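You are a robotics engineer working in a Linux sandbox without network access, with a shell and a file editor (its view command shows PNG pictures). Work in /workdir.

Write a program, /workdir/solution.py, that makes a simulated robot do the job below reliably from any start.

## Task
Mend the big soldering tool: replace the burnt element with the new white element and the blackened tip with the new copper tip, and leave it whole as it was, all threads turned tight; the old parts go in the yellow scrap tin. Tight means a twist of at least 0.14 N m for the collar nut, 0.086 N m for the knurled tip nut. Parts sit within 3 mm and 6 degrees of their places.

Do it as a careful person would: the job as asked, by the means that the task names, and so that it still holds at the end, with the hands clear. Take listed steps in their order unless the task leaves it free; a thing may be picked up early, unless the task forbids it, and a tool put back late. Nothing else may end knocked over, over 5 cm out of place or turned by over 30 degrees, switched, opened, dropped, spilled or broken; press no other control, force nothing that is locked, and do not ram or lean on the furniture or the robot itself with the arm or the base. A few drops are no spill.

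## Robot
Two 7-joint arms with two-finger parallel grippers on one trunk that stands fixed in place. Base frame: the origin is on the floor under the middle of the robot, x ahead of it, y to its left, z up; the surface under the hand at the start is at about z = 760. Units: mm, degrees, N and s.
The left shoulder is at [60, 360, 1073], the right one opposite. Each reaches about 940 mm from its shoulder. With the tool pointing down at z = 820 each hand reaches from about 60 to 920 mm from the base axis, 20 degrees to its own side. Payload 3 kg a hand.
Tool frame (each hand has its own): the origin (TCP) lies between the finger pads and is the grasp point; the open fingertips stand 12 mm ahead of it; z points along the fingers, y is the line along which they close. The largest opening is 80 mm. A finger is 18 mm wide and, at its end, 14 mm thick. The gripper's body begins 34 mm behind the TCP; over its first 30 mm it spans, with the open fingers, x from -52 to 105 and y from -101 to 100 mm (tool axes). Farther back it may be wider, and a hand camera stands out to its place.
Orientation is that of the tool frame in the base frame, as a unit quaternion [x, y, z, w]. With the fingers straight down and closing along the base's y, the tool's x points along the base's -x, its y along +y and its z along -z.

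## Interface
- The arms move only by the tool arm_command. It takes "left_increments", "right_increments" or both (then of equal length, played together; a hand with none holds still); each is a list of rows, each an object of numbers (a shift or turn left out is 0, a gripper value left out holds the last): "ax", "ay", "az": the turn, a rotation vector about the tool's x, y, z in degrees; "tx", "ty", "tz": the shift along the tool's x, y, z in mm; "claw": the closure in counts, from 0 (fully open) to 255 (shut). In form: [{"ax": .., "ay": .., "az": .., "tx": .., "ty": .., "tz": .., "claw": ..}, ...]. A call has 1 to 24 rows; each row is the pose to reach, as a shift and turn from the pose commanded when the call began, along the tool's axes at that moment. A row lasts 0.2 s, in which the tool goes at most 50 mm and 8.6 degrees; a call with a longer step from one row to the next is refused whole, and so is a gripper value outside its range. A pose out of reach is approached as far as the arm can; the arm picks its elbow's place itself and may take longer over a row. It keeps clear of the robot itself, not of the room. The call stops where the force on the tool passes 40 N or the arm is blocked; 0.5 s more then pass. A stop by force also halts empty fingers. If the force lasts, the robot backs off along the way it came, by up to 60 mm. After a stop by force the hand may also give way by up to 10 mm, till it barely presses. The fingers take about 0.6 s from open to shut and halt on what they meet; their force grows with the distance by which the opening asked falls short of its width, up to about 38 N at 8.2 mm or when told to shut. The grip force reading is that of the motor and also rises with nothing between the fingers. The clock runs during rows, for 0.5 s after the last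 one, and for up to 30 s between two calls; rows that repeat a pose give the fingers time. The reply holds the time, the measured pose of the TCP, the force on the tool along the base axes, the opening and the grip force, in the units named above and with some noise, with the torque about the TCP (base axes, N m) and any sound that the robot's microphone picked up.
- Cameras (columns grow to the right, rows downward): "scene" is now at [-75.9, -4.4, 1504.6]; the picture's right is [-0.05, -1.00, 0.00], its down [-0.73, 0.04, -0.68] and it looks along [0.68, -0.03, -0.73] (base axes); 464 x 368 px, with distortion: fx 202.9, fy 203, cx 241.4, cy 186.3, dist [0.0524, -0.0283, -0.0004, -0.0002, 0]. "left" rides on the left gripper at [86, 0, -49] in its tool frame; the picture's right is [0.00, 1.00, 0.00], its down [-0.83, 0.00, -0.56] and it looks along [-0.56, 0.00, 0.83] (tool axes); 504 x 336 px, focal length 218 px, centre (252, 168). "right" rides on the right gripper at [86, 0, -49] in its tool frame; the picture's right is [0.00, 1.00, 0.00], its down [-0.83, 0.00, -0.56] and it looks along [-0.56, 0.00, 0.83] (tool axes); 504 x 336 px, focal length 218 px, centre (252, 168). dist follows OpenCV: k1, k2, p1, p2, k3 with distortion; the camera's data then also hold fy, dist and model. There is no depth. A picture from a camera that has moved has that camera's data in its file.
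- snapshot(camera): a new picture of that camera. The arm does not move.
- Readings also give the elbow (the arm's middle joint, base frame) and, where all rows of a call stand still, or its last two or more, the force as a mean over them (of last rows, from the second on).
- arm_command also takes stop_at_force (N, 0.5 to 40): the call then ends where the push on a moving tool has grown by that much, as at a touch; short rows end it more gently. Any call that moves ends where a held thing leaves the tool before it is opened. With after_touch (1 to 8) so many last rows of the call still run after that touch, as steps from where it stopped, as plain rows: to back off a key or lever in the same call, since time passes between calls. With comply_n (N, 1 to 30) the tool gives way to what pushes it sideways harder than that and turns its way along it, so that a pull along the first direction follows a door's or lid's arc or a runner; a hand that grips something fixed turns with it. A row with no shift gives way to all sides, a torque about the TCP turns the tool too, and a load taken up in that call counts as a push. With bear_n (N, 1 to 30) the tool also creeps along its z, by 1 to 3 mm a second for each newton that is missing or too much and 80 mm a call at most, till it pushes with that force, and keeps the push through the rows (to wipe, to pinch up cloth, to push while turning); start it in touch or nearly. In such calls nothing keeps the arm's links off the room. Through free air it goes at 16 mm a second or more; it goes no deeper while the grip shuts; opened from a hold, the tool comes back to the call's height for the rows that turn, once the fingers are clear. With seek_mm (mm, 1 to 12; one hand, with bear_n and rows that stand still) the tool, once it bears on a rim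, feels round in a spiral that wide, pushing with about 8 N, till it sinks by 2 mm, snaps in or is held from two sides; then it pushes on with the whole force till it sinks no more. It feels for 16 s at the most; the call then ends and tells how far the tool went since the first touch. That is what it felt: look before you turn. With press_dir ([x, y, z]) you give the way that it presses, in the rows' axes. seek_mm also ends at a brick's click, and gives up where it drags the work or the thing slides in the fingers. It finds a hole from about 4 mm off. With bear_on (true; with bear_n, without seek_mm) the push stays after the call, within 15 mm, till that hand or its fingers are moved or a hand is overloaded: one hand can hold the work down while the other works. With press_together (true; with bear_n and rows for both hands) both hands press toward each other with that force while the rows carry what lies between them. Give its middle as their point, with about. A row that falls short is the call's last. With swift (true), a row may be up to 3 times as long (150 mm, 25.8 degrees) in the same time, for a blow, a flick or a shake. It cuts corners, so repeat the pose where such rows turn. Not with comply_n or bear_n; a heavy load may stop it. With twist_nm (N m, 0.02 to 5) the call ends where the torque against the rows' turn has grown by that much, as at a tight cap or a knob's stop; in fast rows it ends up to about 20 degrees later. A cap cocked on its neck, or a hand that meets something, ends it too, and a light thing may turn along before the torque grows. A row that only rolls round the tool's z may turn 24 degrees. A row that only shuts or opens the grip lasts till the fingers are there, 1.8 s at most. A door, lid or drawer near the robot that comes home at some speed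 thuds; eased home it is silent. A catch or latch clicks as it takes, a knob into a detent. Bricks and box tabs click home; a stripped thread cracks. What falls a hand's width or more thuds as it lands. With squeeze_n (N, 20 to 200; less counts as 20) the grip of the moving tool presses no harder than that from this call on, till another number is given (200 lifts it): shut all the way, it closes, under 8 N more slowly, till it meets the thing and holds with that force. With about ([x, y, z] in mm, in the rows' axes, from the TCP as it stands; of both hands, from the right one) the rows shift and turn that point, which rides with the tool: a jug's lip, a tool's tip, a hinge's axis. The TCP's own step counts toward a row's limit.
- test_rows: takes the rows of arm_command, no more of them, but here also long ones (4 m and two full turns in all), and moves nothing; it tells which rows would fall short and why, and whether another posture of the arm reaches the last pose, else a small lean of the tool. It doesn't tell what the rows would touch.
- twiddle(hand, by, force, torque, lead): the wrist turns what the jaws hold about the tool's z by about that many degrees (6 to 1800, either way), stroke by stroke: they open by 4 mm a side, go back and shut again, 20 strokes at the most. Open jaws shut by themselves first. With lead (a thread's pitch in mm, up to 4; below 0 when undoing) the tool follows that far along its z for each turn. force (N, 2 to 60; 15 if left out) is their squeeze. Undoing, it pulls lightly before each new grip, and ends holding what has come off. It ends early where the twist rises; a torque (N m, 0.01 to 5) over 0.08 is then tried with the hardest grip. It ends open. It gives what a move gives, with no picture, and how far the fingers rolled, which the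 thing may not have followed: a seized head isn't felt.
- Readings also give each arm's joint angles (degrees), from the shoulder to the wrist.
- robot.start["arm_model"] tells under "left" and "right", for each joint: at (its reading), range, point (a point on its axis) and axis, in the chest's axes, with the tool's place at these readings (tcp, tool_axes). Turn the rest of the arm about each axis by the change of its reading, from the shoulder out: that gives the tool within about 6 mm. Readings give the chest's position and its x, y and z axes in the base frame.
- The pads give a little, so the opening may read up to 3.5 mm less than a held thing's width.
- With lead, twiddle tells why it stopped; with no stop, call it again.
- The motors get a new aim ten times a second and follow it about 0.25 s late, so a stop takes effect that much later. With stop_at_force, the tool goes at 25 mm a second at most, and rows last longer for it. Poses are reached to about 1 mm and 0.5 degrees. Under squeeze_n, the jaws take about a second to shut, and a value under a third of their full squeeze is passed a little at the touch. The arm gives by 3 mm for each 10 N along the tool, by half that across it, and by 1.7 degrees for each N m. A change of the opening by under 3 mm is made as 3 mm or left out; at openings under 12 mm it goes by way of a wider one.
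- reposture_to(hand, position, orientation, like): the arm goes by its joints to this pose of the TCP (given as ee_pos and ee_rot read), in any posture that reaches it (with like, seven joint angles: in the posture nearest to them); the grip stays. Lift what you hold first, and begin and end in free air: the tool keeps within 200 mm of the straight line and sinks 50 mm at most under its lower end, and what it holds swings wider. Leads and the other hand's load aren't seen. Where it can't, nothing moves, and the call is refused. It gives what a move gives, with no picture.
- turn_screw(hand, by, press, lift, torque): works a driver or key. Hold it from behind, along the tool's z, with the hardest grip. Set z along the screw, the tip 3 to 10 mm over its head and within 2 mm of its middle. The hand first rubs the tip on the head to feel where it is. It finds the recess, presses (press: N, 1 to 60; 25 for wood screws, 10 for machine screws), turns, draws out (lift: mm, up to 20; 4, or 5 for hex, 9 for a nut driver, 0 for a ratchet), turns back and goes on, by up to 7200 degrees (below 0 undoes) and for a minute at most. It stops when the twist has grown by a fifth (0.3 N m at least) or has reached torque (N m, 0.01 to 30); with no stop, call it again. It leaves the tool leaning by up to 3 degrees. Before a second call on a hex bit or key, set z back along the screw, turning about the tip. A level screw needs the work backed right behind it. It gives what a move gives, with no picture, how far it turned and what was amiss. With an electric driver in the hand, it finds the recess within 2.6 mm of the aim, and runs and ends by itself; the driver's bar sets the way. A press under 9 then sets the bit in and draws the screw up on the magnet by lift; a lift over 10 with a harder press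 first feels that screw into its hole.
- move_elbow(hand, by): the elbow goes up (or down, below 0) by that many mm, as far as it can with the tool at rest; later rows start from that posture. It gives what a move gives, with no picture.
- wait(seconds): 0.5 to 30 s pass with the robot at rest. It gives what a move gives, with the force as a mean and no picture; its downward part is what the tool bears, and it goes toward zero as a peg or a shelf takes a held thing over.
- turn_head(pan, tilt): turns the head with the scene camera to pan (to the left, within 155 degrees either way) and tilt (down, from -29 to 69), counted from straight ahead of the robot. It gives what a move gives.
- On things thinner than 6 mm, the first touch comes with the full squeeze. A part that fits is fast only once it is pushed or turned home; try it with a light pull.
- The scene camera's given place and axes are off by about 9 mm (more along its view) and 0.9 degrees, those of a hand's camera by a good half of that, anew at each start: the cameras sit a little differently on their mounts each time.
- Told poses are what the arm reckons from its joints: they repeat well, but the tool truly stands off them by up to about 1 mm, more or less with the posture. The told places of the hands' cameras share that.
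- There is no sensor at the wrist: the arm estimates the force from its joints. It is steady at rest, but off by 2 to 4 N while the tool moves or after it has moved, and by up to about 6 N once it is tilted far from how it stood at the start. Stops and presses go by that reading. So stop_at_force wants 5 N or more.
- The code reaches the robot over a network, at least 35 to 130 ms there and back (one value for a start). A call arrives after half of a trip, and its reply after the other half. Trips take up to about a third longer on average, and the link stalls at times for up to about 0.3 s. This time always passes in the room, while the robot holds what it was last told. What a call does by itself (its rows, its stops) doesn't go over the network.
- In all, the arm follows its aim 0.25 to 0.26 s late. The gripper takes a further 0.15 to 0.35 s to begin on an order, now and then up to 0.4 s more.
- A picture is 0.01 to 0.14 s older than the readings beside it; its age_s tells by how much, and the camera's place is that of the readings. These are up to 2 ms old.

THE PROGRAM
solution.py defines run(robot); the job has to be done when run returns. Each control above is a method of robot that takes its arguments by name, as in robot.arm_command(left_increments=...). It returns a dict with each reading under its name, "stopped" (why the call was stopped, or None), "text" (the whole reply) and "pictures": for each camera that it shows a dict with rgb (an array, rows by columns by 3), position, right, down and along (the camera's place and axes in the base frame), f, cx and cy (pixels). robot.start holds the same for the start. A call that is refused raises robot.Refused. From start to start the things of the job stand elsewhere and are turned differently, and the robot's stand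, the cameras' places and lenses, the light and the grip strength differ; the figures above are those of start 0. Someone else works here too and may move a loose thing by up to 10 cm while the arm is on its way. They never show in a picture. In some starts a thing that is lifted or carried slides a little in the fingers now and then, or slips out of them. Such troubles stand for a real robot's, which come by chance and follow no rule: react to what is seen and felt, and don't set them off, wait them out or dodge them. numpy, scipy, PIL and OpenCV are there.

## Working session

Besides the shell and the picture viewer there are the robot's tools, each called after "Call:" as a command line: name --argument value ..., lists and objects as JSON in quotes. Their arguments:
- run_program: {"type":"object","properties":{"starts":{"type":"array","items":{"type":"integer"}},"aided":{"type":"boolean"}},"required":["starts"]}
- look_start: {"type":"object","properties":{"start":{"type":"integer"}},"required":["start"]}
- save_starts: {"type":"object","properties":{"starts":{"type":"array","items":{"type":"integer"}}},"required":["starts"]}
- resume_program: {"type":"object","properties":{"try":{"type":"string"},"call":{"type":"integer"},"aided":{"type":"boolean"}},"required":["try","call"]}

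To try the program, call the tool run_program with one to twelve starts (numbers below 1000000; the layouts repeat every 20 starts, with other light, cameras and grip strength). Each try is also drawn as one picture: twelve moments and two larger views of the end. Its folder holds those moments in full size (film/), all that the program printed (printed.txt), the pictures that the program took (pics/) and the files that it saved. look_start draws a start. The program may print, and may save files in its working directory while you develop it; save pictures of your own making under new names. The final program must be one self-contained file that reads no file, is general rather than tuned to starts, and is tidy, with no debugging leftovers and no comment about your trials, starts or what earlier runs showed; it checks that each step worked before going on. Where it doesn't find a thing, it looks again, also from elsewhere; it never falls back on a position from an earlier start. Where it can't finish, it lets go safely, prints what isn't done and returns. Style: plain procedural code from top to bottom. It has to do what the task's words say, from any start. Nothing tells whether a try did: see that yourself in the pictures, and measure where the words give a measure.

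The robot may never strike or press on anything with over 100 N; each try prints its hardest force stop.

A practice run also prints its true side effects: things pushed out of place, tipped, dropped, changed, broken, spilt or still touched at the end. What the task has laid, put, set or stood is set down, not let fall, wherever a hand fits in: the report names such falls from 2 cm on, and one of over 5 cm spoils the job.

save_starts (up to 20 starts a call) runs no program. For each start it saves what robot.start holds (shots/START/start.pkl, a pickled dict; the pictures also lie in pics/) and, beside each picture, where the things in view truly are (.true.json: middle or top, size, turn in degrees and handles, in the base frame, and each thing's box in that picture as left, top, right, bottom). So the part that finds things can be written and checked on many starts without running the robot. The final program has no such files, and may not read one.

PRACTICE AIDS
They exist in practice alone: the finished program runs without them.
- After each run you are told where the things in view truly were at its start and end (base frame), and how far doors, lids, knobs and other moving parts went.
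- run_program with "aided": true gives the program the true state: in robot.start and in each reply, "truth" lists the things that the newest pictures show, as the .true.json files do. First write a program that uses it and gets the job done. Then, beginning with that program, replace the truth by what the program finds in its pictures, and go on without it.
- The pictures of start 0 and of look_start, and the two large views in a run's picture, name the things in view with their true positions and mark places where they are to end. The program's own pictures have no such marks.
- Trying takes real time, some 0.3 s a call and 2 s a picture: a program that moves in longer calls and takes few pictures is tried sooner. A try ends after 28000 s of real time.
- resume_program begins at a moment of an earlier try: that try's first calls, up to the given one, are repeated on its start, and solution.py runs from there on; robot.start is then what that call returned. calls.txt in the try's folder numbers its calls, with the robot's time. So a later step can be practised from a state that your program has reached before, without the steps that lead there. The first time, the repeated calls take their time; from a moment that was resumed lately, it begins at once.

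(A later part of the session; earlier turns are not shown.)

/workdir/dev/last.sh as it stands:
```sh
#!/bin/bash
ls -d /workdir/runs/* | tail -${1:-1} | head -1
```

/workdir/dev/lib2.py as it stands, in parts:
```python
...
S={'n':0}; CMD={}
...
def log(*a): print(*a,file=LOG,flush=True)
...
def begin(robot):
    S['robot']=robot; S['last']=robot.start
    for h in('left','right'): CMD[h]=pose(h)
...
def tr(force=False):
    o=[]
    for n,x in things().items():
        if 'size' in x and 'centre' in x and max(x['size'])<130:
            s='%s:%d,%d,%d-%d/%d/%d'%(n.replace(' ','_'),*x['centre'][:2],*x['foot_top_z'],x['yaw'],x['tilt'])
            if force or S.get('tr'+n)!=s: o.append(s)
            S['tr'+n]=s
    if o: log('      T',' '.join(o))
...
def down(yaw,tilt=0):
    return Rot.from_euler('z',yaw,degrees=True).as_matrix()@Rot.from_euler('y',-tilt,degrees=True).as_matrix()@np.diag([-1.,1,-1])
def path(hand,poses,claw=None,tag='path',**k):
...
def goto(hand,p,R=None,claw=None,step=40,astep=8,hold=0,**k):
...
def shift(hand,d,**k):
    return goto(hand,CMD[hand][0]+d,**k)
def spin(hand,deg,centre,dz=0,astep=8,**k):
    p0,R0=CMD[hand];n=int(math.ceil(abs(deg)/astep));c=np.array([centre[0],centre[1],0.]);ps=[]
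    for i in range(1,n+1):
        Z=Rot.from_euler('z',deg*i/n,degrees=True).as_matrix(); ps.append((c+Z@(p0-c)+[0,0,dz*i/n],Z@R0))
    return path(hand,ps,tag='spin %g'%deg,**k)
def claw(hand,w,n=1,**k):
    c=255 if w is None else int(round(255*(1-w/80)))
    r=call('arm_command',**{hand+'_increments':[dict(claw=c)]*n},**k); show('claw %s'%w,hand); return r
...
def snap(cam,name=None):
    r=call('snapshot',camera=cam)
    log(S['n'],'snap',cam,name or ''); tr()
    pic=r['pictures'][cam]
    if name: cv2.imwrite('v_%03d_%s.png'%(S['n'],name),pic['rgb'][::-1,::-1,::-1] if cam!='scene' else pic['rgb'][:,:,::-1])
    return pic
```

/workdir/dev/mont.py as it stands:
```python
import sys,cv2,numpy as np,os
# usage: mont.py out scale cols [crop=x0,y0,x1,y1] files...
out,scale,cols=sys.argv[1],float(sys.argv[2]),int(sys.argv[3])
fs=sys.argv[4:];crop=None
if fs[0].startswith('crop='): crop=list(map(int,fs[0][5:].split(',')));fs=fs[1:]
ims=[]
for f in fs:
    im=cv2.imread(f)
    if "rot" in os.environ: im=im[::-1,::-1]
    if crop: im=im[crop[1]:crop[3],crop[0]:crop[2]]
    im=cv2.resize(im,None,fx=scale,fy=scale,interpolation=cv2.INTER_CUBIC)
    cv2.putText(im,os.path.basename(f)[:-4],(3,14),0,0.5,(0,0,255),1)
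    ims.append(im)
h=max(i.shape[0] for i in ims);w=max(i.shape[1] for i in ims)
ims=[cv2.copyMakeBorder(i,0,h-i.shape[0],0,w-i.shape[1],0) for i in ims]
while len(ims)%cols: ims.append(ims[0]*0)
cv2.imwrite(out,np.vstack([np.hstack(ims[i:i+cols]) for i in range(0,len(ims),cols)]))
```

```bash
cd /workdir; python3 - <<'EOF'
s=open('dev/lib2.py').read()
s=s.replace("if 'size' in x and 'centre' in x and max(x['size'])<130:","if 'size' in x and 'centre' in x and max(x['size'])<130 and any(w in n for w in S.get('watch',[''])):")
open('dev/lib2.py','w').write(s)
EOF
cat dev/lib2.py > solution.py; cat >> solution.py <<'EOF'
def run(robot):
    begin(robot);S['watch']=['knurled']
    T=np.array([450.,-50,0]);H='right'
    def at(u,v,z): return T+[u,v,z]
    claw(H,30)
    goto(H,at(0,0,952),down(-10))
    for i in range(8):
        claw(H,None,1,squeeze_n=200)
        spin(H,180,T,astep=20,dz=.5)
        z=CMD[H][0][2]
        r=goto(H,at(0,0,z+6),step=1,stop_at_force=8)
        if not r['stopped']: break
        goto(H,at(0,0,z))
        claw(H,30)
        path(H,[(at(0,0,z),down(170-20*k)) for k in range(0,10)],tag='back')
    snap('right','a');snap('left','a')
EOF
```

```text
(no output)
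```

Call:
resume_program --try "009_start2" --call 43 --aided true

```text
start 2: the program ran to its end; ended at 87 s after 7 calls; force stops 0; side effects: bi nut is still touched; picture: runs/010_start2/film.png
truly, at the start (base frame, mm): steel barrel middle [450.0, -50.0, 907.0], turned -90.0 degrees; vented heat shield middle [450.0, -50.0, 894.0], turned -90.0 degrees; copper tip middle [480.0, 90.0, 790.0], turned 90.0 degrees; white element middle [480.0, 50.0, 793.0], turned 90.0 degrees; collar nut middle [450.0, -50.0, 867.0], turned -90.0 degrees; knurled tip nut middle [450.0, -50.0, 936.0], turned -90.0 degrees; scrap top [409.0, 143.0, 764.0], turned -96.0 degrees; dispenser cold tap lever middle [651.0, 225.0, 1021.0], turned to -0.0 degrees (shut 0.0, open 25.0); dispenser hot tap lever middle [651.0, 335.0, 1021.0], turned to -0.0 degrees (shut 0.0, open 25.0); white water dispenser middle [768.0, 280.0, 1056.0], turned 90.0 degrees; soldering tool leaflet middle [654.0, -77.0, 888.0], turned -90.0 degrees; yellow scrap tin middle [409.0, 143.0, 771.0], turned -96.0 degrees
truly, at the end (base frame, mm): steel barrel middle [451.0, -49.0, 907.0], turned 30.0 degrees; vented heat shield middle [451.0, -50.0, 894.0], turned 29.0 degrees; copper tip middle [480.0, 90.0, 790.0], turned 90.0 degrees; tip sleeve middle [451.0, -49.0, 949.0], turned 86.0 degrees; white element middle [480.0, 50.0, 793.0], turned 90.0 degrees; collar nut middle [450.0, -50.0, 867.0], turned -90.0 degrees; knurled tip nut middle [451.0, -49.0, 946.0], turned 77.0 degrees; blackened tip middle [451.0, -49.0, 951.0], turned 62.0 degrees; scrap top [409.0, 143.0, 764.0], turned -96.0 degrees; yellow scrap tin middle [409.0, 143.0, 771.0], turned -96.0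 degrees; soldering tool leaflet middle [654.0, -77.0, 888.0], turned -90.0 degrees; dispenser cold tap lever middle [651.0, 225.0, 1021.0], turned to -0.0 degrees (shut 0.0, open 25.0); dispenser hot tap lever middle [651.0, 335.0, 1021.0], turned to -0.0 degrees (shut 0.0, open 25.0)
truly, parts that move: dispenser cold tap lever turns from 0 (shut) to 25 (open) degrees: -0 at the start, -0 to -0 on the way, -0 at the end; dispenser hot tap lever turns from 0 (shut) to 25 (open) degrees: -0 at the start, -0 to -0 on the way, -0 at the end
```

```bash
cd /workdir; d=$(dev/last.sh); cat $d/log.txt | grep -v -e ' claw ' -e ' back ' | cut -c1-150
```

```text
      T knurled_tip_nut:450,-51,932-949/-103/0
2 goto p 449.8,-50,952.9 e -0.2,0,0.9 er 0.2,-0.1,-0.4 F -0.4,-0.6,0.2 M 0.16,-0.16,-0.04 w 30.0 g 0.1
      T knurled_tip_nut:450,-50,932-949/-103/1
4 spin 180 p 450.3,-49.5,952.8 e 0.3,0.5,0.3 er 0.2,0.1,0 F -0.4,0.1,-0.1 M -0.14,-0.16,0.03 w 20.2 g 24.4
      T knurled_tip_nut:450,-49,932-949/78/1
5 goto p 450.4,-49.5,958.6 e 0.4,0.5,0.1 er 0.2,0.1,-0.2 F -0.5,0.1,-0.7 M -0.07,-0.23,-0.03 w 20.2 g 24.1
      T knurled_tip_nut:451,-49,938-955/77/1
6 snap right a
7 snap left a
```

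```bash
cd /workdir; tail -3 runs/010_start2/calls.txt
cat >> dev/lib2.py <<'EOF'
T=np.array([450.,-50,0]);H='right'
def at(u,v,z): return T+[u,v,z]
def pick(u,v,z,w,top,name,psi=35):
    goto(H,at(u,v,top),down(psi),claw=int(255*(1-w/80)))
    goto(H,at(u,v,z),step=15,hold=2)
    claw(H,None,squeeze_n=200)
    goto(H,at(u,v,top),step=10,stop_at_force=10)
def put(u,v,z,w,top,name,psi=35):
    goto(H,at(u,v,top),down(psi))
    goto(H,at(u,v,z+8),step=25)
    goto(H,at(u,v,z-3),step=1.5,stop_at_force=5)
    claw(H,w)
    snap('right',name)
    goto(H,at(u,v,top))
EOF
cat dev/lib2.py > solution.py; cat >> solution.py <<'EOF'
def run(robot):
    begin(robot);S['watch']=['knurled','sleeve','black','collar','burnt','spacer','ring']
    goto(H,at(0,0,1015),step=10)
    path(H,[(at(0,0,1015),down(170-15*k)) for k in range(0,10)],tag='back')
    snap('left','nut')
    put(-60,-130,780.6,32,1015,'nut')
    pick(0,0,956,24,1010,'sleeve');snap('left','sleeve')
    put(-25,-110,776,24,1010,'sleeve')
    pick(0,0,955,20,1010,'tip');snap('left','tip');snap('right','tip')
    goto('left',[400,400,1200]);goto('left',[400,400,1200],down(0))
    goto(H,[409,150,1000],down(90))
    goto(H,[409,150,850],down(90,-45))
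    goto(H,[409,150,780],step=2,stop_at_force=5)
    claw(H,24);shift(H,[0,0,80]);snap('right','tin')
    goto(H,at(0,0,1050),down(-30))
    def side(yaw,z,back,tilt=45): 
        return at(-back*math.cos(math.radians(yaw)),-back*math.sin(math.radians(yaw)),z),down(yaw,tilt)
    goto(H,*side(-60,1000,40),claw=80)
    goto(H,*side(-60,878,40))
    goto(H,*side(-60,878,3),step=8,stop_at_force=8)
    snap('right','collar')
    claw(H,None)
    spin(H,120,T,dz=.7)
    log(S['last']['right_joint angles'])
    claw(H,54)
    spin(H,-120,T)
    log(S['last']['right_joint angles'])
EOF
```

```text
48 86.5 s arm_command
49 86.5 s snapshot
50 86.6 s snapshot
```

Call:
resume_program --try "010_start2" --call 50 --aided true

```text
start 2: the program ran to its end; ended at 165 s after 44 calls; force stops 0; side effects: none; picture: runs/011_start2/film.png
truly, at the start (base frame, mm): steel barrel middle [450.0, -50.0, 907.0], turned -90.0 degrees; vented heat shield middle [450.0, -50.0, 894.0], turned -90.0 degrees; copper tip middle [480.0, 90.0, 790.0], turned 90.0 degrees; white element middle [480.0, 50.0, 793.0], turned 90.0 degrees; collar nut middle [450.0, -50.0, 867.0], turned -90.0 degrees; knurled tip nut middle [450.0, -50.0, 936.0], turned -90.0 degrees; scrap top [409.0, 143.0, 764.0], turned -96.0 degrees; dispenser cold tap lever middle [651.0, 225.0, 1021.0], turned to -0.0 degrees (shut 0.0, open 25.0); dispenser hot tap lever middle [651.0, 335.0, 1021.0], turned to -0.0 degrees (shut 0.0, open 25.0); white water dispenser middle [768.0, 280.0, 1056.0], turned 90.0 degrees; soldering tool leaflet middle [654.0, -77.0, 888.0], turned -90.0 degrees; yellow scrap tin middle [409.0, 143.0, 771.0], turned -96.0 degrees
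truly, at the end (base frame, mm): steel barrel middle [450.0, -49.0, 907.0], turned 31.0 degrees; vented heat shield middle [450.0, -50.0, 894.0], turned 30.0 degrees; copper tip middle [480.0, 90.0, 790.0], turned 90.0 degrees; tip sleeve middle [426.0, -160.0, 769.0], turned 86.0 degrees; white element middle [480.0, 50.0, 793.0], turned 90.0 degrees; collar nut middle [450.0, -50.0, 868.0], turned 30.0 degrees; knurled tip nut middle [390.0, -181.0, 768.0], turned -57.0 degrees; blackened tip middle [408.0, 157.0, 769.0], turned -160.0 degrees; soldering tool leaflet middle [654.0, -77.0, 888.0], turned -90.0 degrees; dispenser hot tap lever middle [651.0, 335.0, 1021.0], turned to -0.0 degrees (shut 0.0, open 25.0); dispenser cold tap lever middle [651.0, 225.0, 1021.0], turned to -0.0 degrees (shut 0.0, open 25.0); white water dispenser middle [768.0, 280.0, 1056.0], turned 90.0 degrees
truly, parts that move: dispenser cold tap lever turns from 0 (shut) to 25 (open) degrees: -0 at the start, -0 to -0 on the way, -0 at the end; dispenser hot tap lever turns from 0 (shut) to 25 (open) degrees: -0 at the start, -0 to -0 on the way, -0 at the end
```

```bash
cd /workdir; d=$(dev/last.sh); cat $d/log.txt | grep -v -e ' back ' -e 'goto.*F -\?[0-2].*w' | cut -c1-170;  python3 dev/mont.py pics/m.png 1.3 3 $d/v_*.png
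```

```text
      T tip_sleeve:451,-49,940-958/86/0 collar_nut:450,-50,851-883/-90/0 knurled_tip_nut:450,-50,994-1012/77/1 blackened_tip:451,-49,922-980/62/0
      T knurled_tip_nut:449,-51,994-1011/-57/1
3 snap left nut
      T knurled_tip_nut:390,-181,994-1011/-57/1
      T knurled_tip_nut:391,-181,768-785/-57/1
     | stopped in row 8 (right hand): the force on the tool changed by as much as was asked; the commanded pose now lies on the row's line, as far along as the tool got
      T knurled_tip_nut:390,-181,760-777/-57/1
7 claw 32 p 390.2,-180.6,781 e 0.2,-0.6,0 er -0.2,0.2,0 F 0.3,-0.3,1.4 M 0.01,-0.11,-0.01 w 32.2 g 0.1
      T knurled_tip_nut:390,-181,760-777/-57/0
8 snap right nut
12 claw None p 449.9,-50,955.4 e -0.1,0,-0.6 er -0.1,0.1,0 F -0.7,-0.1,1.4 M 0.03,-0.08,-0.02 w 11.2 g 23.8
      T tip_sleeve:451,-50,995-1013/86/0
14 snap left sleeve
      T tip_sleeve:426,-159,994-1012/86/0
      T tip_sleeve:426,-160,768-786/86/0
     | stopped in row 8 (right hand): the force on the tool changed by as much as was asked; the commanded pose now lies on the row's line, as far along as the tool got
      T tip_sleeve:426,-160,760-778/86/0
18 claw 24 p 425.1,-161,775.7 e 0.1,-1,0 er -0.1,0.1,0 F -0.1,0,2.2 M -0.08,-0.16,0.06 w 24.2 g 0.0
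19 snap right sleeve
23 claw None p 449.3,-50.1,954.6 e -0.7,-0.1,-0.4 er -0.1,-0,0 F -0.2,0.6,1.4 M -0.19,-0.13,0.01 w 8.2 g 24.1
      T blackened_tip:450,-49,977-1035/63/0
25 snap left tip
26 snap right tip
      T blackened_tip:408,151,966-1024/118/0
      T blackened_tip:408,148,819-873/128/45
      T blackened_tip:409,148,784-838/128/45
     | stopped in row 15 (right hand): the force on the tool changed by as much as was asked; the commanded pose now lies on the row's line, as far along as the tool got
      T blackened_tip:409,148,760-813/129/45
33 claw 24 p 409,149.6,789.9 e 0,-0.4,0.1 er -0.1,-0.1,0.1 F -0.2,0.3,1.5 M -0.07,-0.14,0.02 w 24.2 g 0.1
      T blackened_tip:408,157,758-781/-160/96
35 snap right tin
40 snap right collar
41 claw None p 448.5,-47.7,878.7 e 0,-0.3,0.7 er 0.1,-0.2,0.3 F -0.2,1.7,2.1 M -0.22,0.22,0.01 w 39.3 g 24.3
42 spin 120 p 448.5,-52.6,879.4 e 0,-0,0.7 er 0.3,0,0.2 F 1,1.4,1.5 M -0.08,0.04,0.07 w 39.3 g 23.9
      T collar_nut:450,-50,852-884/30/0
[-51.1, -77.8, 97.9, 152.0, 138.0, 74.8, -95.3]
43 claw 54 p 448.5,-53.4,879.2 e 0,-0.8,0.5 er -0.2,0,0.4 F 1,0.1,1 M -0.06,0.1,0.17 w 54.3 g 0.0
44 spin -120 p 448,-48.5,879.7 e -0.5,-1.1,1 er -0.2,-0.4,0.1 F 0,0.8,2.4 M -0.13,-0.02,-0.02 w 54.3 g 0.1
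[-51.1, -82.9, 100.3, 125.6, 44.2, 62.5, 80.5]
```

View /workdir/pics/m.png

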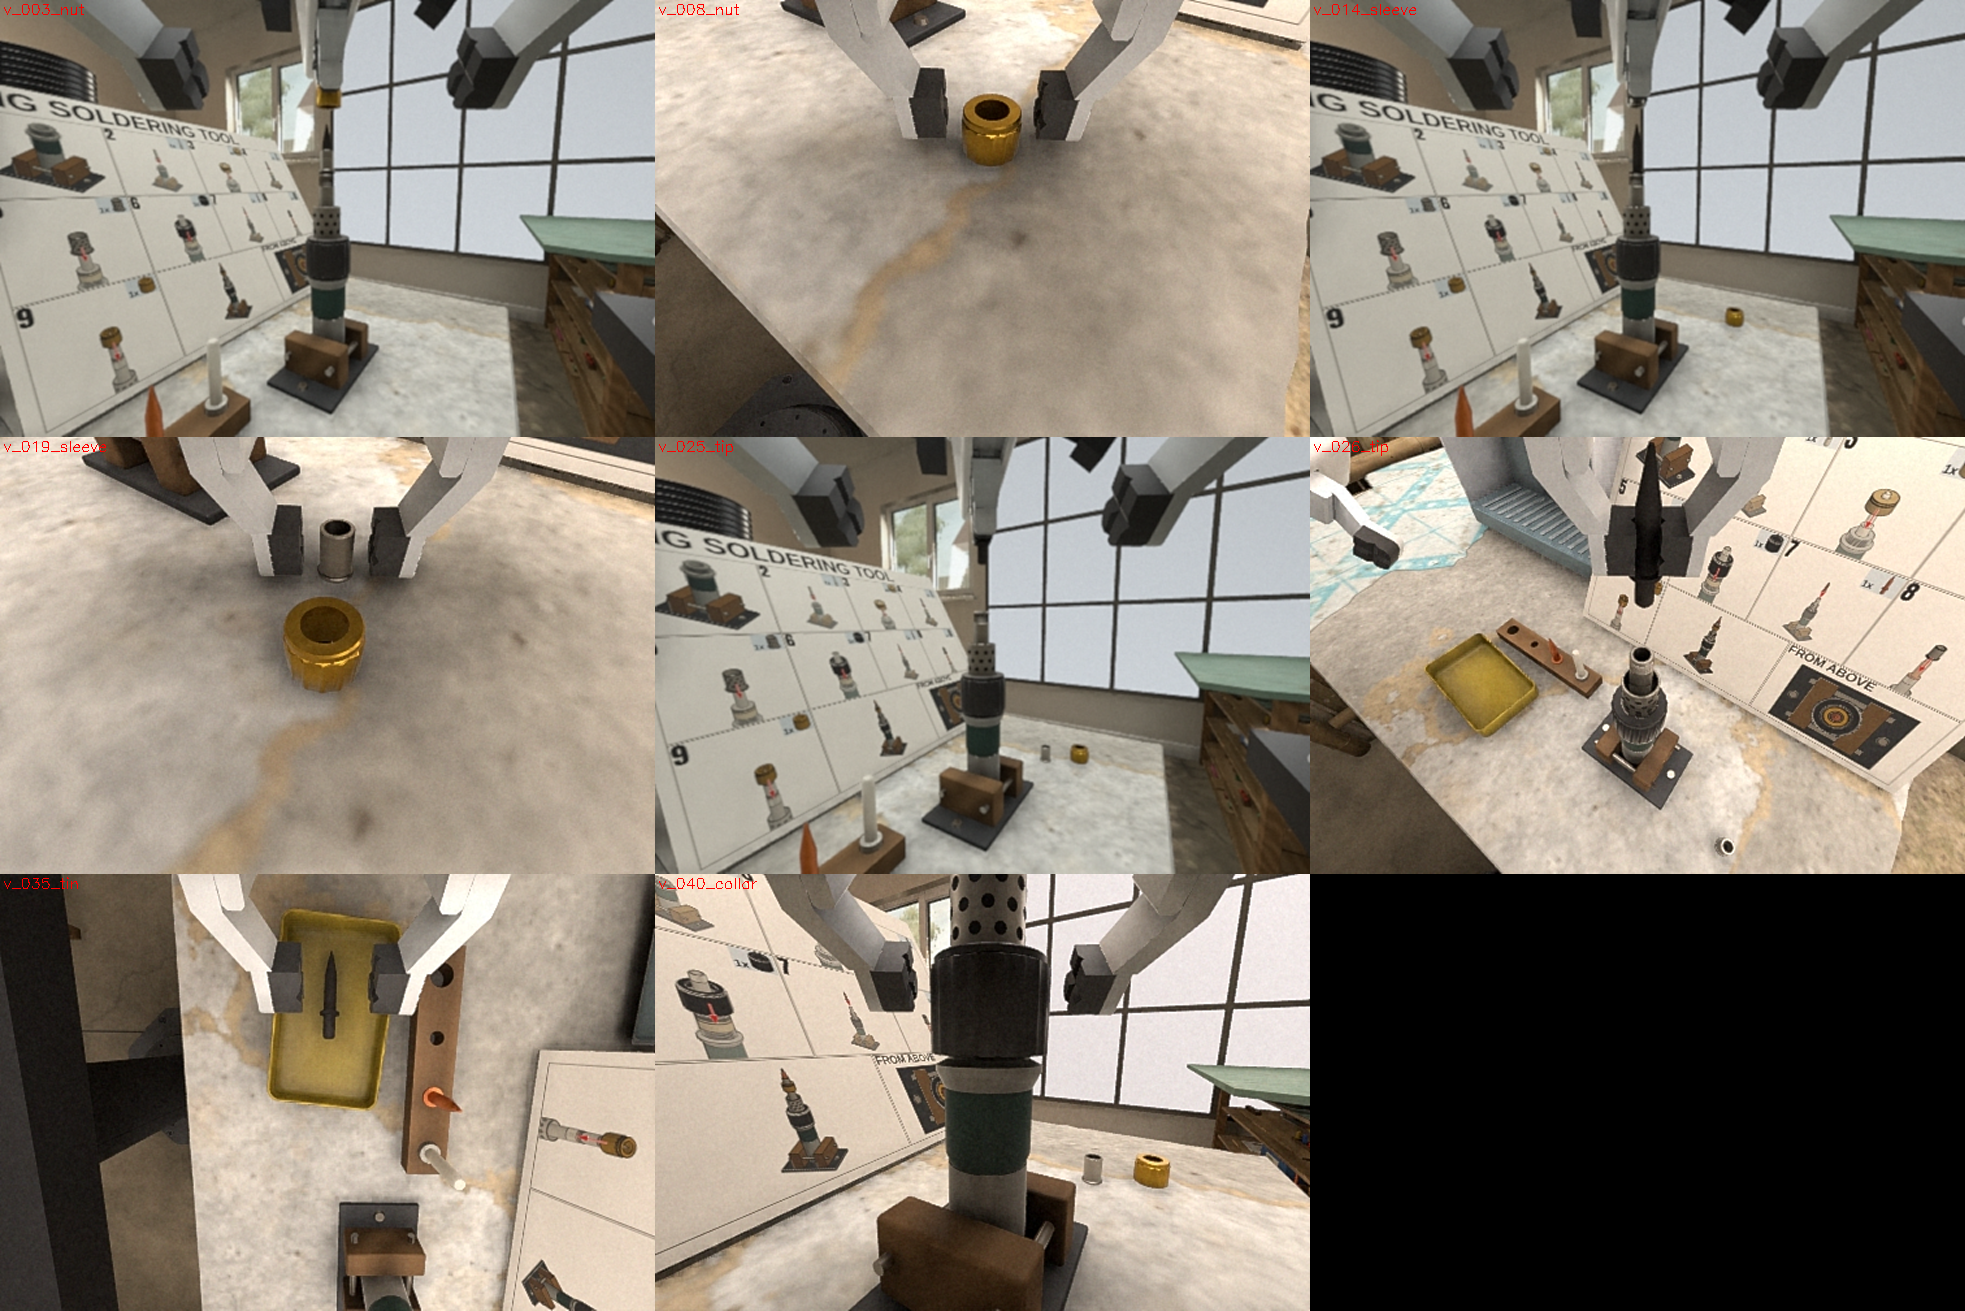

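```bash
cd /workdir; tail -1 runs/011_start2/calls.txt
cat dev/lib2.py > solution.py; cat >> solution.py <<'EOF'
def run(robot):
    begin(robot);S['watch']=['collar','burnt','spacer','ring','barrel']
    def side(yaw,z,back,tilt=45): 
        return at(-back*math.cos(math.radians(yaw)),-back*math.sin(math.radians(yaw)),z),down(yaw,tilt)
    goto(H,*side(-60,879,3))
    for i in range(16):
        claw(H,None)
        spin(H,120,T,dz=.6)
        z=CMD[H][0][2]
        r=shift(H,[0,0,4],step=1,stop_at_force=8)
        if not r['stopped']: break
        goto(H,*side(60,z,3))
        claw(H,54)
        spin(H,-120,T)
    snap('right','collar')
    goto(H,*side(60,z,3));claw(H,54);spin(H,-60,T)
    goto(H,*side(0,z+20,40));goto(H,*side(0,1000,40));goto(H,at(0,0,1000),down(35))
    S['watch']+=['shield']
    pick(0,0,934,30,1020,'unit');snap('right','unit')
EOF
```

```text
94 164.6 s arm_command
```

Call:
resume_program --try "011_start2" --call 94 --aided true

```text
start 2: the program ran to its end; ended at 307 s after 70 calls; force stops 0; side effects: bi barrel is still touched; picture: runs/012_start2/film.png
truly, at the start (base frame, mm): steel barrel middle [450.0, -50.0, 907.0], turned -90.0 degrees; vented heat shield middle [450.0, -50.0, 894.0], turned -90.0 degrees; copper tip middle [480.0, 90.0, 790.0], turned 90.0 degrees; white element middle [480.0, 50.0, 793.0], turned 90.0 degrees; collar nut middle [450.0, -50.0, 867.0], turned -90.0 degrees; knurled tip nut middle [450.0, -50.0, 936.0], turned -90.0 degrees; scrap top [409.0, 143.0, 764.0], turned -96.0 degrees; dispenser cold tap lever middle [651.0, 225.0, 1021.0], turned to -0.0 degrees (shut 0.0, open 25.0); dispenser hot tap lever middle [651.0, 335.0, 1021.0], turned to -0.0 degrees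 (shut 0.0, open 25.0); white water dispenser middle [768.0, 280.0, 1056.0], turned 90.0 degrees; soldering tool leaflet middle [654.0, -77.0, 888.0], turned -90.0 degrees; yellow scrap tin middle [409.0, 143.0, 771.0], turned -96.0 degrees
truly, at the end (base frame, mm): ceramic spacer middle [450.0, -50.0, 868.0], turned -73.0 degrees; steel barrel middle [451.0, -50.0, 993.0], turned 30.0 degrees; vented heat shield middle [450.0, -50.0, 980.0], turned 30.0 degrees; copper tip middle [480.0, 90.0, 790.0], turned 90.0 degrees; tip sleeve middle [426.0, -160.0, 769.0], turned 86.0 degrees; white element middle [480.0, 50.0, 793.0], turned 90.0 degrees; collar nut middle [450.0, -50.0, 953.0], turned 156.0 degrees; knurled tip nut middle [390.0, -181.0, 768.0], turned -57.0 degrees; burnt element middle [450.0, -50.0, 883.0], turned -90.0 degrees; blackened tip middle [406.0, 158.0, 769.0], turned -162.0 degrees; scrap top [409.0, 143.0, 764.0], turned -96.0 degrees; soldering tool leaflet middle [654.0, -77.0, 888.0], turned -90.0 degrees; dispenser hot tap lever middle [651.0, 335.0, 1021.0], turned to -0.0 degrees (shut 0.0, open 25.0); yellow scrap tin middle [409.0, 143.0, 771.0], turned -96.0 degrees; dispenser cold tap lever middle [651.0, 225.0, 1021.0], turned to -0.0 degrees (shut 0.0, open 25.0); white water dispenser middle [768.0, 280.0, 1056.0], turned 90.0 degrees
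truly, parts that move: dispenser cold tap lever turns from 0 (shut) to 25 (open) degrees: -0 at the start, -0 to -0 on the way, -0 at the end; dispenser hot tap lever turns from 0 (shut) to 25 (open) degrees: -0 at the start, -0 to -0 on the way, -0 at the end
```

```bash
cd /workdir; d=$(dev/last.sh); cat $d/log.txt | grep -v -e ' back ' -e 'goto.*F -\?[0-2].*w' -e claw -e 'spin -' -e 'stopped in row' | cut -c1-170;  python3 dev/mont.py pics/m.png 1.5 2 $d/v_*.png
```

```text
      T steel_barrel:451,-50,876-938/30/0 collar_nut:450,-50,852-884/30/0
      T collar_nut:450,-50,852-884/31/0
3 spin 120 p 448.6,-52.3,880.2 e 0.1,0.3,0.6 er -0,-0.1,-0 F -1.8,0,0.6 M -0.22,-0.02,0.23 w 39.3 g 24.3
      T steel_barrel:450,-50,876-938/30/0 collar_nut:450,-50,853-884/151/0
9 spin 120 p 448.5,-52.6,880.2 e 0,-0,0 er -0.1,-0,0.1 F -3.1,-1.1,0.9 M -0.21,0.19,0.1 w 39.3 g 24.7
      T collar_nut:450,-50,853-885/-89/0
15 spin 120 p 448.6,-52.3,881.2 e 0.1,0.3,0.4 er -0.1,-0,0.1 F -0.1,-1.5,0.7 M -0.04,0.22,0.03 w 39.3 g 24.3
      T collar_nut:450,-50,854-886/31/0
21 spin 120 p 448.6,-52.5,882 e 0.1,0.1,0.6 er -0,-0,0.3 F -1.2,-0.5,1.2 M 0.03,0.17,-0.03 w 39.3 g 23.9
      T collar_nut:450,-50,855-886/151/0
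27 spin 120 p 448.7,-52.3,882.5 e 0.2,0.3,0.5 er -0,-0,0.3 F -0.2,-1.2,0.8 M -0.2,-0.1,-0.09 w 39.3 g 23.5
      T collar_nut:450,-50,855-887/-88/0
33 spin 120 p 448.5,-52.7,883.4 e 0,-0.1,0.8 er 0.2,-0.2,0.2 F 1.4,0.2,1.1 M -0.02,-0.13,-0.02 w 39.3 g 23.7
      T collar_nut:450,-50,856-888/32/0
35 goto p 448.5,-52.7,883.4 e 0,-0.1,0.8 er 0.1,-0.1,0.3 F -3.7,0.4,3.1 M -0.04,-0.07,-0.03 w 39.3 g 24.1
      T collar_nut:450,-50,856-888/34/0
39 spin 120 p 448.8,-52.2,883.1 e 0.3,0.4,-0.1 er -0.2,-0.1,0.1 F 1,-0.6,1.3 M -0.12,0.27,0.24 w 39.2 g 24.2
      T collar_nut:450,-50,857-888/154/0
45 spin 120 p 448.8,-52.3,884.5 e 0.3,0.3,0.7 er -0.1,0,0 F -2.6,0.6,0.6 M -0.12,0.14,0.1 w 39.2 g 23.6
      T collar_nut:450,-50,857-889/-86/0
47 goto p 448.8,-52.3,884.5 e 0.3,0.3,0.7 er -0.1,-0,0.1 F -3.5,0.3,3.2 M -0.15,0.14,0.07 w 39.2 g 23.7
      T collar_nut:450,-50,857-889/-85/0
      T collar_nut:450,-50,857-889/-86/0
      T collar_nut:450,-50,857-889/-85/0
51 spin 120 p 448.8,-52.5,885.3 e 0.3,0.1,0.9 er -0,-0.1,0.4 F -1.2,-0.7,2.8 M -0.22,0.01,0.1 w 39.2 g 24.5
      T collar_nut:450,-50,858-890/36/0
57 spin 120 p 449.1,-52.5,885.3 e 0.6,0.1,0.3 er -0.1,0.3,0 F 1.7,-0.6,0.5 M 0.14,0.19,0.01 w 39.0 g 24.0
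      T collar_nut:450,-50,859-890/156/0
      T collar_nut:450,-50,862-894/156/0
59 snap right collar
      T ceramic_spacer:450,-50,860-876/-73/0 collar_nut:450,-50,858-890/156/0
      T vented_heat_shield:450,-50,878-910/30/0
      T steel_barrel:451,-50,962-1025/30/0 vented_heat_shield:450,-50,964-997/30/0 collar_nut:450,-49,937-969/156/0
70 snap right unit
```

View /workdir/pics/m.png

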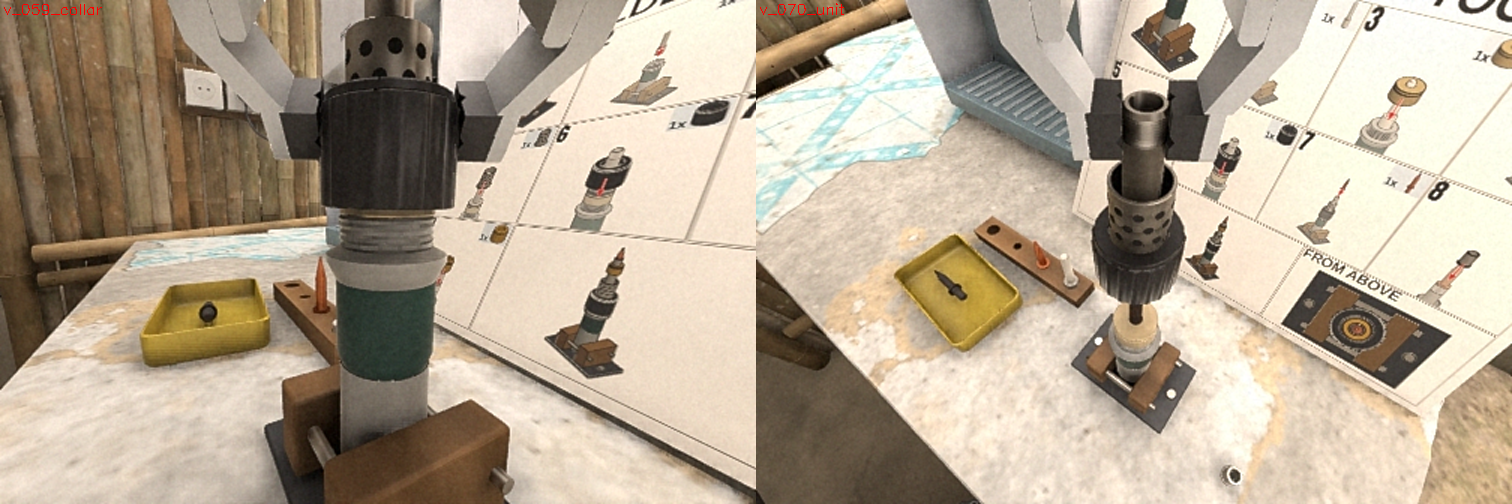

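```bash
cd /workdir; tail -1 runs/012_start2/calls.txt
cat dev/lib2.py > solution.py; cat >> solution.py <<'EOF'
def run(robot):
    begin(robot);S['watch']=['collar','element','spacer','barrel','shield']
    goto(H,at(45,-140,1020));goto(H,at(45,-140,855),step=25)
    goto(H,at(45,-140,815),step=2,stop_at_force=5)
    claw(H,30);goto(H,at(45,-140,870));snap('right','unit');goto(H,at(45,-140,1000))
    S['watch']=['element','spacer']
    goto(H,at(0,0,1000));goto(H,at(0,0,930),claw=120);snap('right','spacer')
    pick(0,0,883.5,42,950,'spacer');snap('right','spacer')
    put(-85,-70,783.5,40,950,'spacer')
    goto(H,at(0,0,950));goto(H,at(0,0,905),claw=190,hold=2);claw(H,None);snap('right','el')
    for i in range(5): shift(H,[0,0,3],step=1)
    goto(H,at(0,0,950));snap('right','el')
    goto(H,[409,130,950],down(90))
    goto(H,[409,160,860],down(90,-45))
    goto(H,[409,160,780],step=2,stop_at_force=5)
    claw(H,24);shift(H,[0,0,80]);snap('right','tin')
    goto(H,at(30,100,950),down(35))
    pick(30,100,815,22,950,'new');snap('right','new')
    goto(H,at(0,0,950));goto(H,at(0,0,922),hold=2);snap('right','new')
    goto(H,at(0,0,900),step=1,stop_at_force=6)
    goto(H,at(0,0,895),step=1,stop_at_force=20)
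EOF
```

```text
164 307.3 s snapshot
```

Call:
resume_program --try "012_start2" --call 164 --aided true

```text
start 2: the program ran to its end; ended at 382 s after 50 calls; force stops 0; side effects: bi element is still touched; picture: runs/013_start2/film.png
truly, at the start (base frame, mm): steel barrel middle [450.0, -50.0, 907.0], turned -90.0 degrees; vented heat shield middle [450.0, -50.0, 894.0], turned -90.0 degrees; copper tip middle [480.0, 90.0, 790.0], turned 90.0 degrees; white element middle [480.0, 50.0, 793.0], turned 90.0 degrees; collar nut middle [450.0, -50.0, 867.0], turned -90.0 degrees; knurled tip nut middle [450.0, -50.0, 936.0], turned -90.0 degrees; scrap top [409.0, 143.0, 764.0], turned -96.0 degrees; dispenser cold tap lever middle [651.0, 225.0, 1021.0], turned to -0.0 degrees (shut 0.0, open 25.0); dispenser hot tap lever middle [651.0, 335.0, 1021.0], turned to -0.0 degrees (shut 0.0, open 25.0); white water dispenser middle [768.0, 280.0, 1056.0], turned 90.0 degrees; soldering tool leaflet middle [654.0, -77.0, 888.0], turned -90.0 degrees; yellow scrap tin middle [409.0, 143.0, 771.0], turned -96.0 degrees
truly, at the end (base frame, mm): ceramic spacer middle [365.0, -120.0, 768.0], turned -73.0 degrees; steel barrel middle [494.0, -191.0, 791.0], turned 30.0 degrees; vented heat shield middle [493.0, -191.0, 778.0], turned 30.0 degrees; copper tip middle [480.0, 90.0, 790.0], turned 90.0 degrees; tip sleeve middle [426.0, -160.0, 769.0], turned 86.0 degrees; white element middle [450.0, -50.0, 883.0], turned 90.0 degrees; collar nut middle [494.0, -191.0, 776.0], turned 156.0 degrees; knurled tip nut middle [390.0, -181.0, 768.0], turned -57.0 degrees; burnt element middle [424.0, 160.0, 770.0], turned -33.0 degrees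; blackened tip middle [405.0, 163.0, 769.0], turned -170.0 degrees; scrap top [409.0, 143.0, 764.0], turned -96.0 degrees; soldering tool leaflet middle [654.0, -77.0, 888.0], turned -90.0 degrees; yellow scrap tin middle [409.0, 143.0, 771.0], turned -96.0 degrees; dispenser hot tap lever middle [651.0, 335.0, 1021.0], turned to -0.0 degrees (shut 0.0, open 25.0); dispenser cold tap lever middle [651.0, 225.0, 1021.0], turned to -0.0 degrees (shut 0.0, open 25.0); white water dispenser middle [768.0, 280.0, 1056.0], turned 90.0 degrees
truly, parts that move: dispenser cold tap lever turns from 0 (shut) to 25 (open) degrees: -0 at the start, -0 to -0 on the way, -0 at the end; dispenser hot tap lever turns from 0 (shut) to 25 (open) degrees: -0 at the start, -0 to -0 on the way, -0 at the end
```

```bash
cd /workdir; d=$(dev/last.sh); cat $d/log.txt | grep -v -e ' back ' -e 'goto.*F -\?[0-2][^ ]*,-\?[0-2]\(\.[0-9]\)\? M' -e 'spin -'  | cut -c1-130;  python3 dev/mont.py pics/m.png 1.3 3 $d/v_*.png
```

```text
      T ceramic_spacer:450,-50,860-876/-73/0 steel_barrel:494,-190,961-1024/30/0 vented_heat_shield:494,-190,963-996/30/0 white_el
      T steel_barrel:494,-190,797-859/30/0 vented_heat_shield:494,-191,799-831/30/0 collar_nut:493,-190,772-804/156/0
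     | stopped in row 20 (right hand): the force on the tool changed by as much as was asked; the commanded pose now lies on the r
      T steel_barrel:494,-191,760-822/30/0 vented_heat_shield:494,-191,762-794/30/0 collar_nut:494,-191,760-791/156/0
4 claw 30 p 494.8,-190.6,818.1 e -0.2,-0.6,0 er -0.1,-0,-0.1 F 0.2,-0.5,0.9 M -0.09,-0.08,0.04 w 30.5 g 0.1
      T vented_heat_shield:493,-191,762-794/30/0
6 snap right unit
10 snap right spacer
13 claw None p 449.9,-50.2,883.3 e -0.1,-0.2,-0.2 er -0.2,0.2,0 F 0.3,-0.4,0.1 M -0.08,0.02,-0.02 w 27.7 g 24.1
      T ceramic_spacer:450,-51,927-943/-73/0
15 snap right spacer
      T ceramic_spacer:365,-119,927-943/-73/0
      T ceramic_spacer:365,-121,768-784/-73/0
     | stopped in row 8 (right hand): the force on the tool changed by as much as was asked; the commanded pose now lies on the ro
      T ceramic_spacer:365,-120,760-776/-73/0
19 claw 40 p 364.9,-120.3,783 e -0.1,-0.3,-0.1 er -0.2,0.2,0 F 1.3,-0.6,1.2 M 0.11,0.04,0.14 w 39.7 g 0.1
20 snap right spacer
24 claw None p 449.9,-50.2,904.8 e -0.1,-0.2,-0.2 er -0.2,0.2,0 F 0.2,-0.5,0.3 M -0.02,0.03,0.2 w 8.4 g 23.7
25 snap right el
      T burnt_element:450,-50,853-919/-90/0
      T burnt_element:450,-50,856-922/-90/0
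      T burnt_element:450,-50,859-925/-90/0
      T burnt_element:450,-50,862-929/-90/0
      T burnt_element:450,-50,865-931/-90/0
      T burnt_element:450,-50,895-961/-90/0
32 snap right el
      T burnt_element:409,130,895-961/-35/0
      T burnt_element:409,145,814-875/-26/45
      T burnt_element:410,145,774-834/-26/45
     | stopped in row 8 (right hand): the force on the tool changed by as much as was asked; the commanded pose now lies on the ro
      T burnt_element:409,145,761-822/-26/45
37 claw 24 p 409.2,159.6,807 e 0.2,-0.4,0 er 0.1,-0.1,0.1 F 0.1,0.4,1 M -0.14,-0.02,-0.08 w 24.4 g 0.0
      T burnt_element:425,160,760-780/-38/94
      T burnt_element:424,160,759-781/-33/94
39 snap right tin
43 claw None p 479.6,49.6,815.4 e -0.4,-0.4,0.4 er 0.1,0,-0.2 F 0.5,-0.2,1.3 M -0.09,0.02,0.05 w 8.4 g 23.8
      T white_element:481,50,895-961/90/0
45 snap right new
      T white_element:450,-50,895-961/90/0
      T white_element:450,-50,867-933/90/0
48 snap right new
     | stopped in row 19 (right hand): the force on the tool changed by as much as was asked; the commanded pose now lies on the r
      T white_element:450,-50,851-917/90/0
     | heard: snap
     | stopped in row 8 (right hand): the force on the tool changed by as much as was asked; the commanded pose now lies on the ro
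      T white_element:450,-50,850-916/90/0
```

View /workdir/pics/m.png

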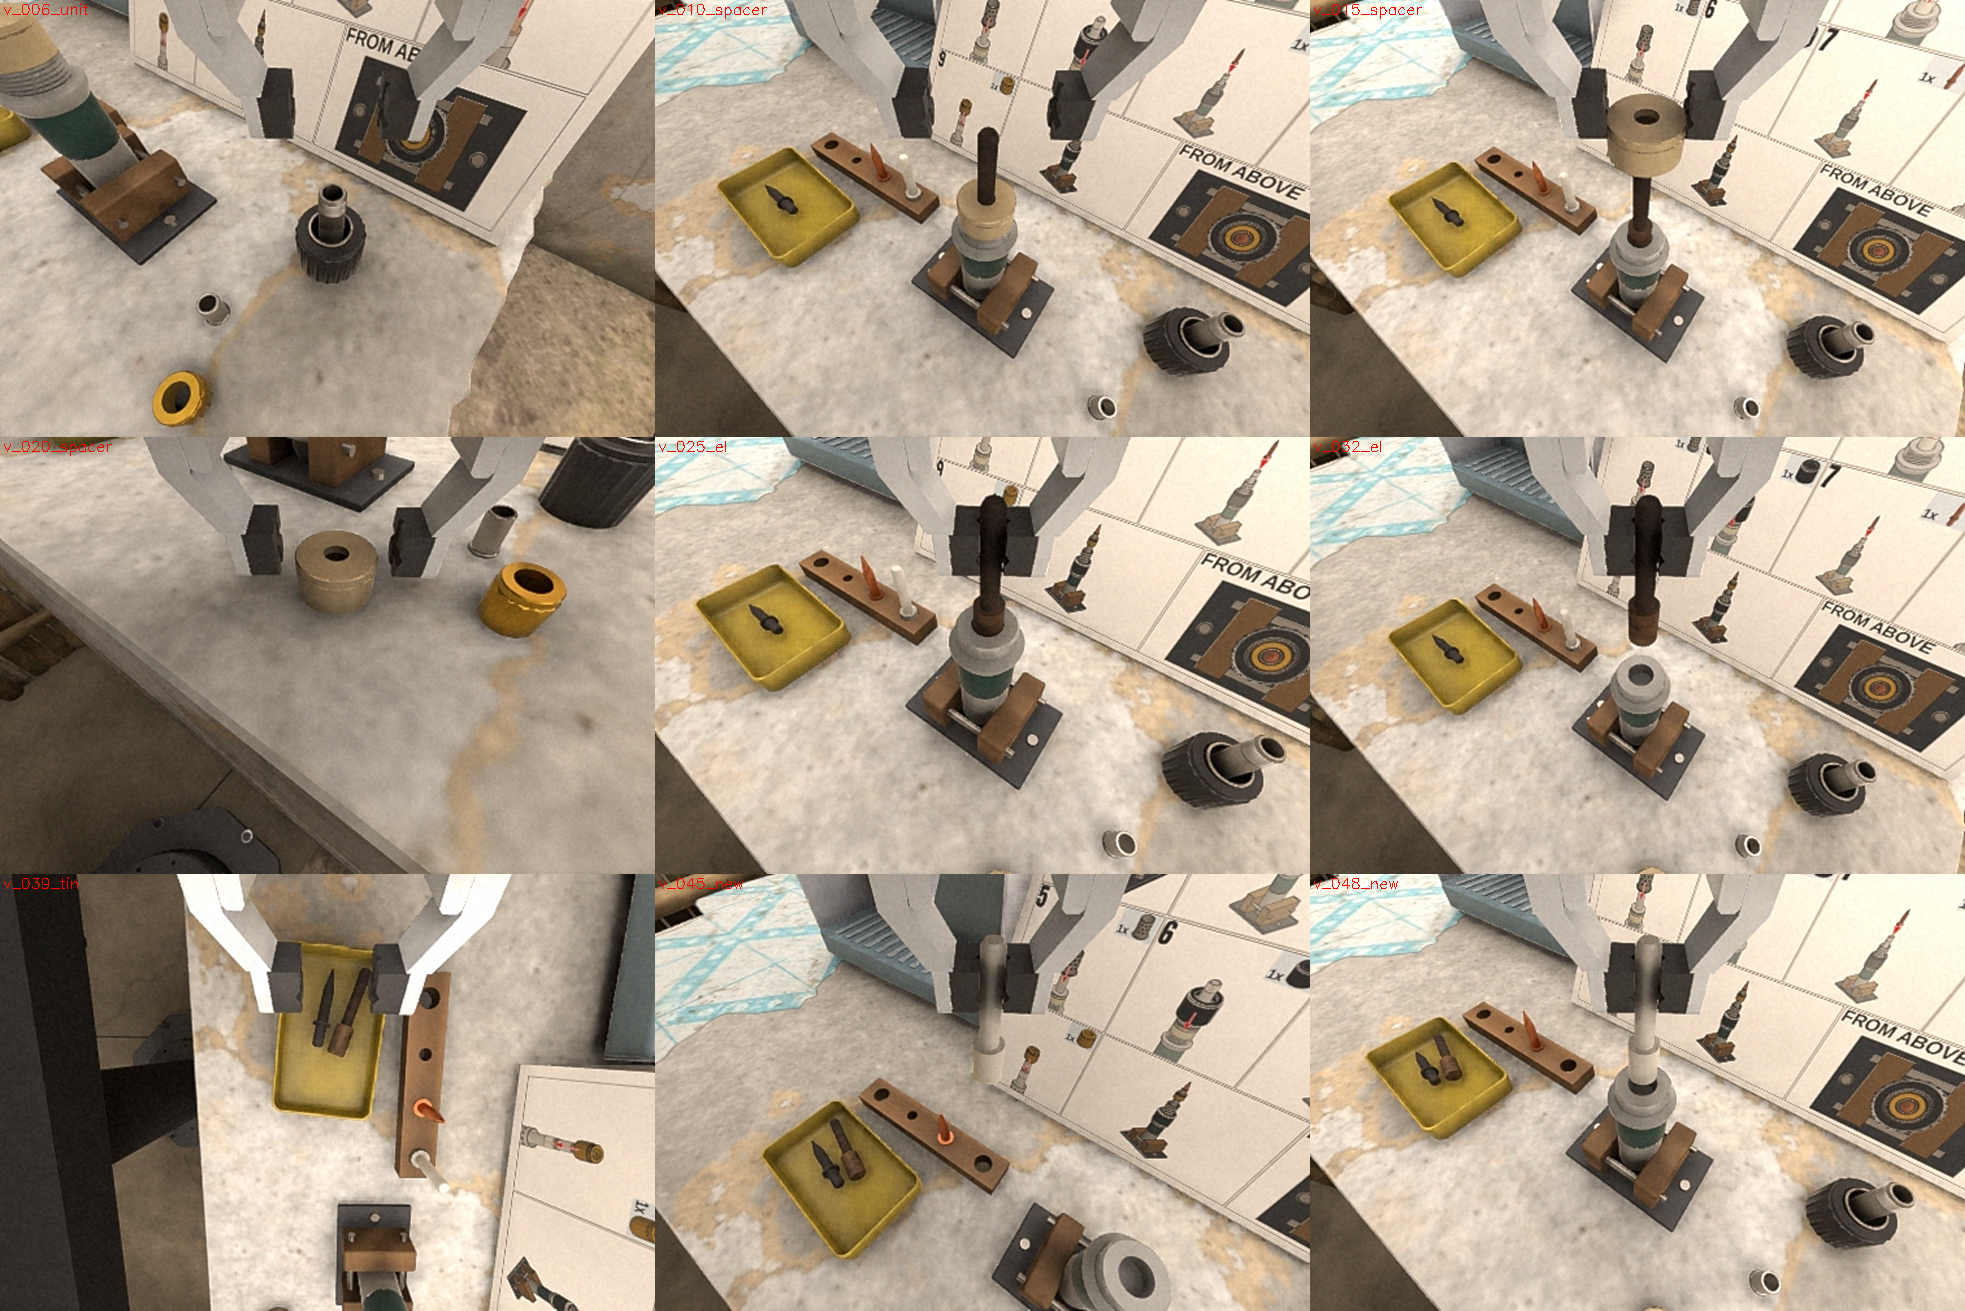

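```bash
cd /workdir; tail -1 runs/013_start2/calls.txt; grep -E '^(2[6-9]|30|49|50) ' runs/013_start2/log.txt
cat dev/lib2.py > solution.py; cat >> solution.py <<'EOF'
def seat(z0,z1,f=12):
    goto(H,at(0,0,z0),step=20,hold=2)
    goto(H,at(0,0,z1),step=2,stop_at_force=f)
def run(robot):
    begin(robot);S['watch']=['collar','white el','spacer','barrel']
    claw(H,24);goto(H,at(0,0,950))
    pick(-85,-70,783.5,42,950,'spacer');goto(H,at(0,0,950));seat(944,881);claw(H,42);goto(H,at(0,0,1010))
    pick(45,-140,818,30,1010,'unit');goto(H,at(0,0,1010));seat(1003,930);snap('right','unit');claw(H,30);goto(H,at(0,0,1000))
    S['watch']=['collar']
    def side(yaw,z,back,tilt=45): 
        return at(-back*math.cos(math.radians(yaw)),-back*math.sin(math.radians(yaw)),z),down(yaw,tilt)
    goto(H,*side(0,1000,40),claw=80);goto(H,*side(0,900,40));goto(H,*side(0,885,3));spin(H,60,T)
    for i in range(13):
        claw(H,None)
        r=spin(H,-120,T,dz=-.65 if i<11 else 0,twist_nm=0.4)
        z=CMD[H][0][2]
        claw(H,54)
        if r['stopped']: break
        spin(H,120,T)
    snap('right','collar')
EOF
```

```text
214 382.4 s arm_command
26 goto p 449.7,-50.3,907.2 e -0.3,-0.3,-0.8 er -0.2,0.2,0 F 0.4,-0.3,-0.5 M 0.07,-0.08,-0.07 w 8.4 g 24.0
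27 goto p 449.9,-50.5,910.6 e -0.1,-0.5,-0.4 er -0.2,0.2,0 F -0.1,0.2,-0.7 M -0.09,-0.12,-0.13 w 8.4 g 24.1
28 goto p 449.8,-50.4,913.7 e -0.2,-0.4,-0.3 er -0.2,0.2,0 F 0.5,-0.1,-0.7 M -0.12,0.06,0.07 w 8.4 g 23.9
29 goto p 450,-50.6,916.7 e 0,-0.6,-0.3 er -0.2,0.2,0 F 0,-0.6,-1 M -0.06,0.12,0.06 w 8.4 g 23.7
30 goto p 449.8,-50.5,919.7 e -0.2,-0.5,-0.3 er -0.2,0.2,0 F 0.2,-0.5,-0.9 M -0.09,-0.07,-0.1 w 8.4 g 24.1
49 goto p 449.7,-50,906.8 e -0.3,0,0 er -0,0.1,-0.2 F -0.1,-0.3,1.2 M -0.08,-0.13,0.09 w 8.4 g 23.7
50 goto p 450.2,-50.4,905.6 e 0.2,-0.4,0 er 0.1,0,-0.2 F -0.5,-1.6,0.8 M -0.06,0.02,0 w 8.4 g 23.9
```

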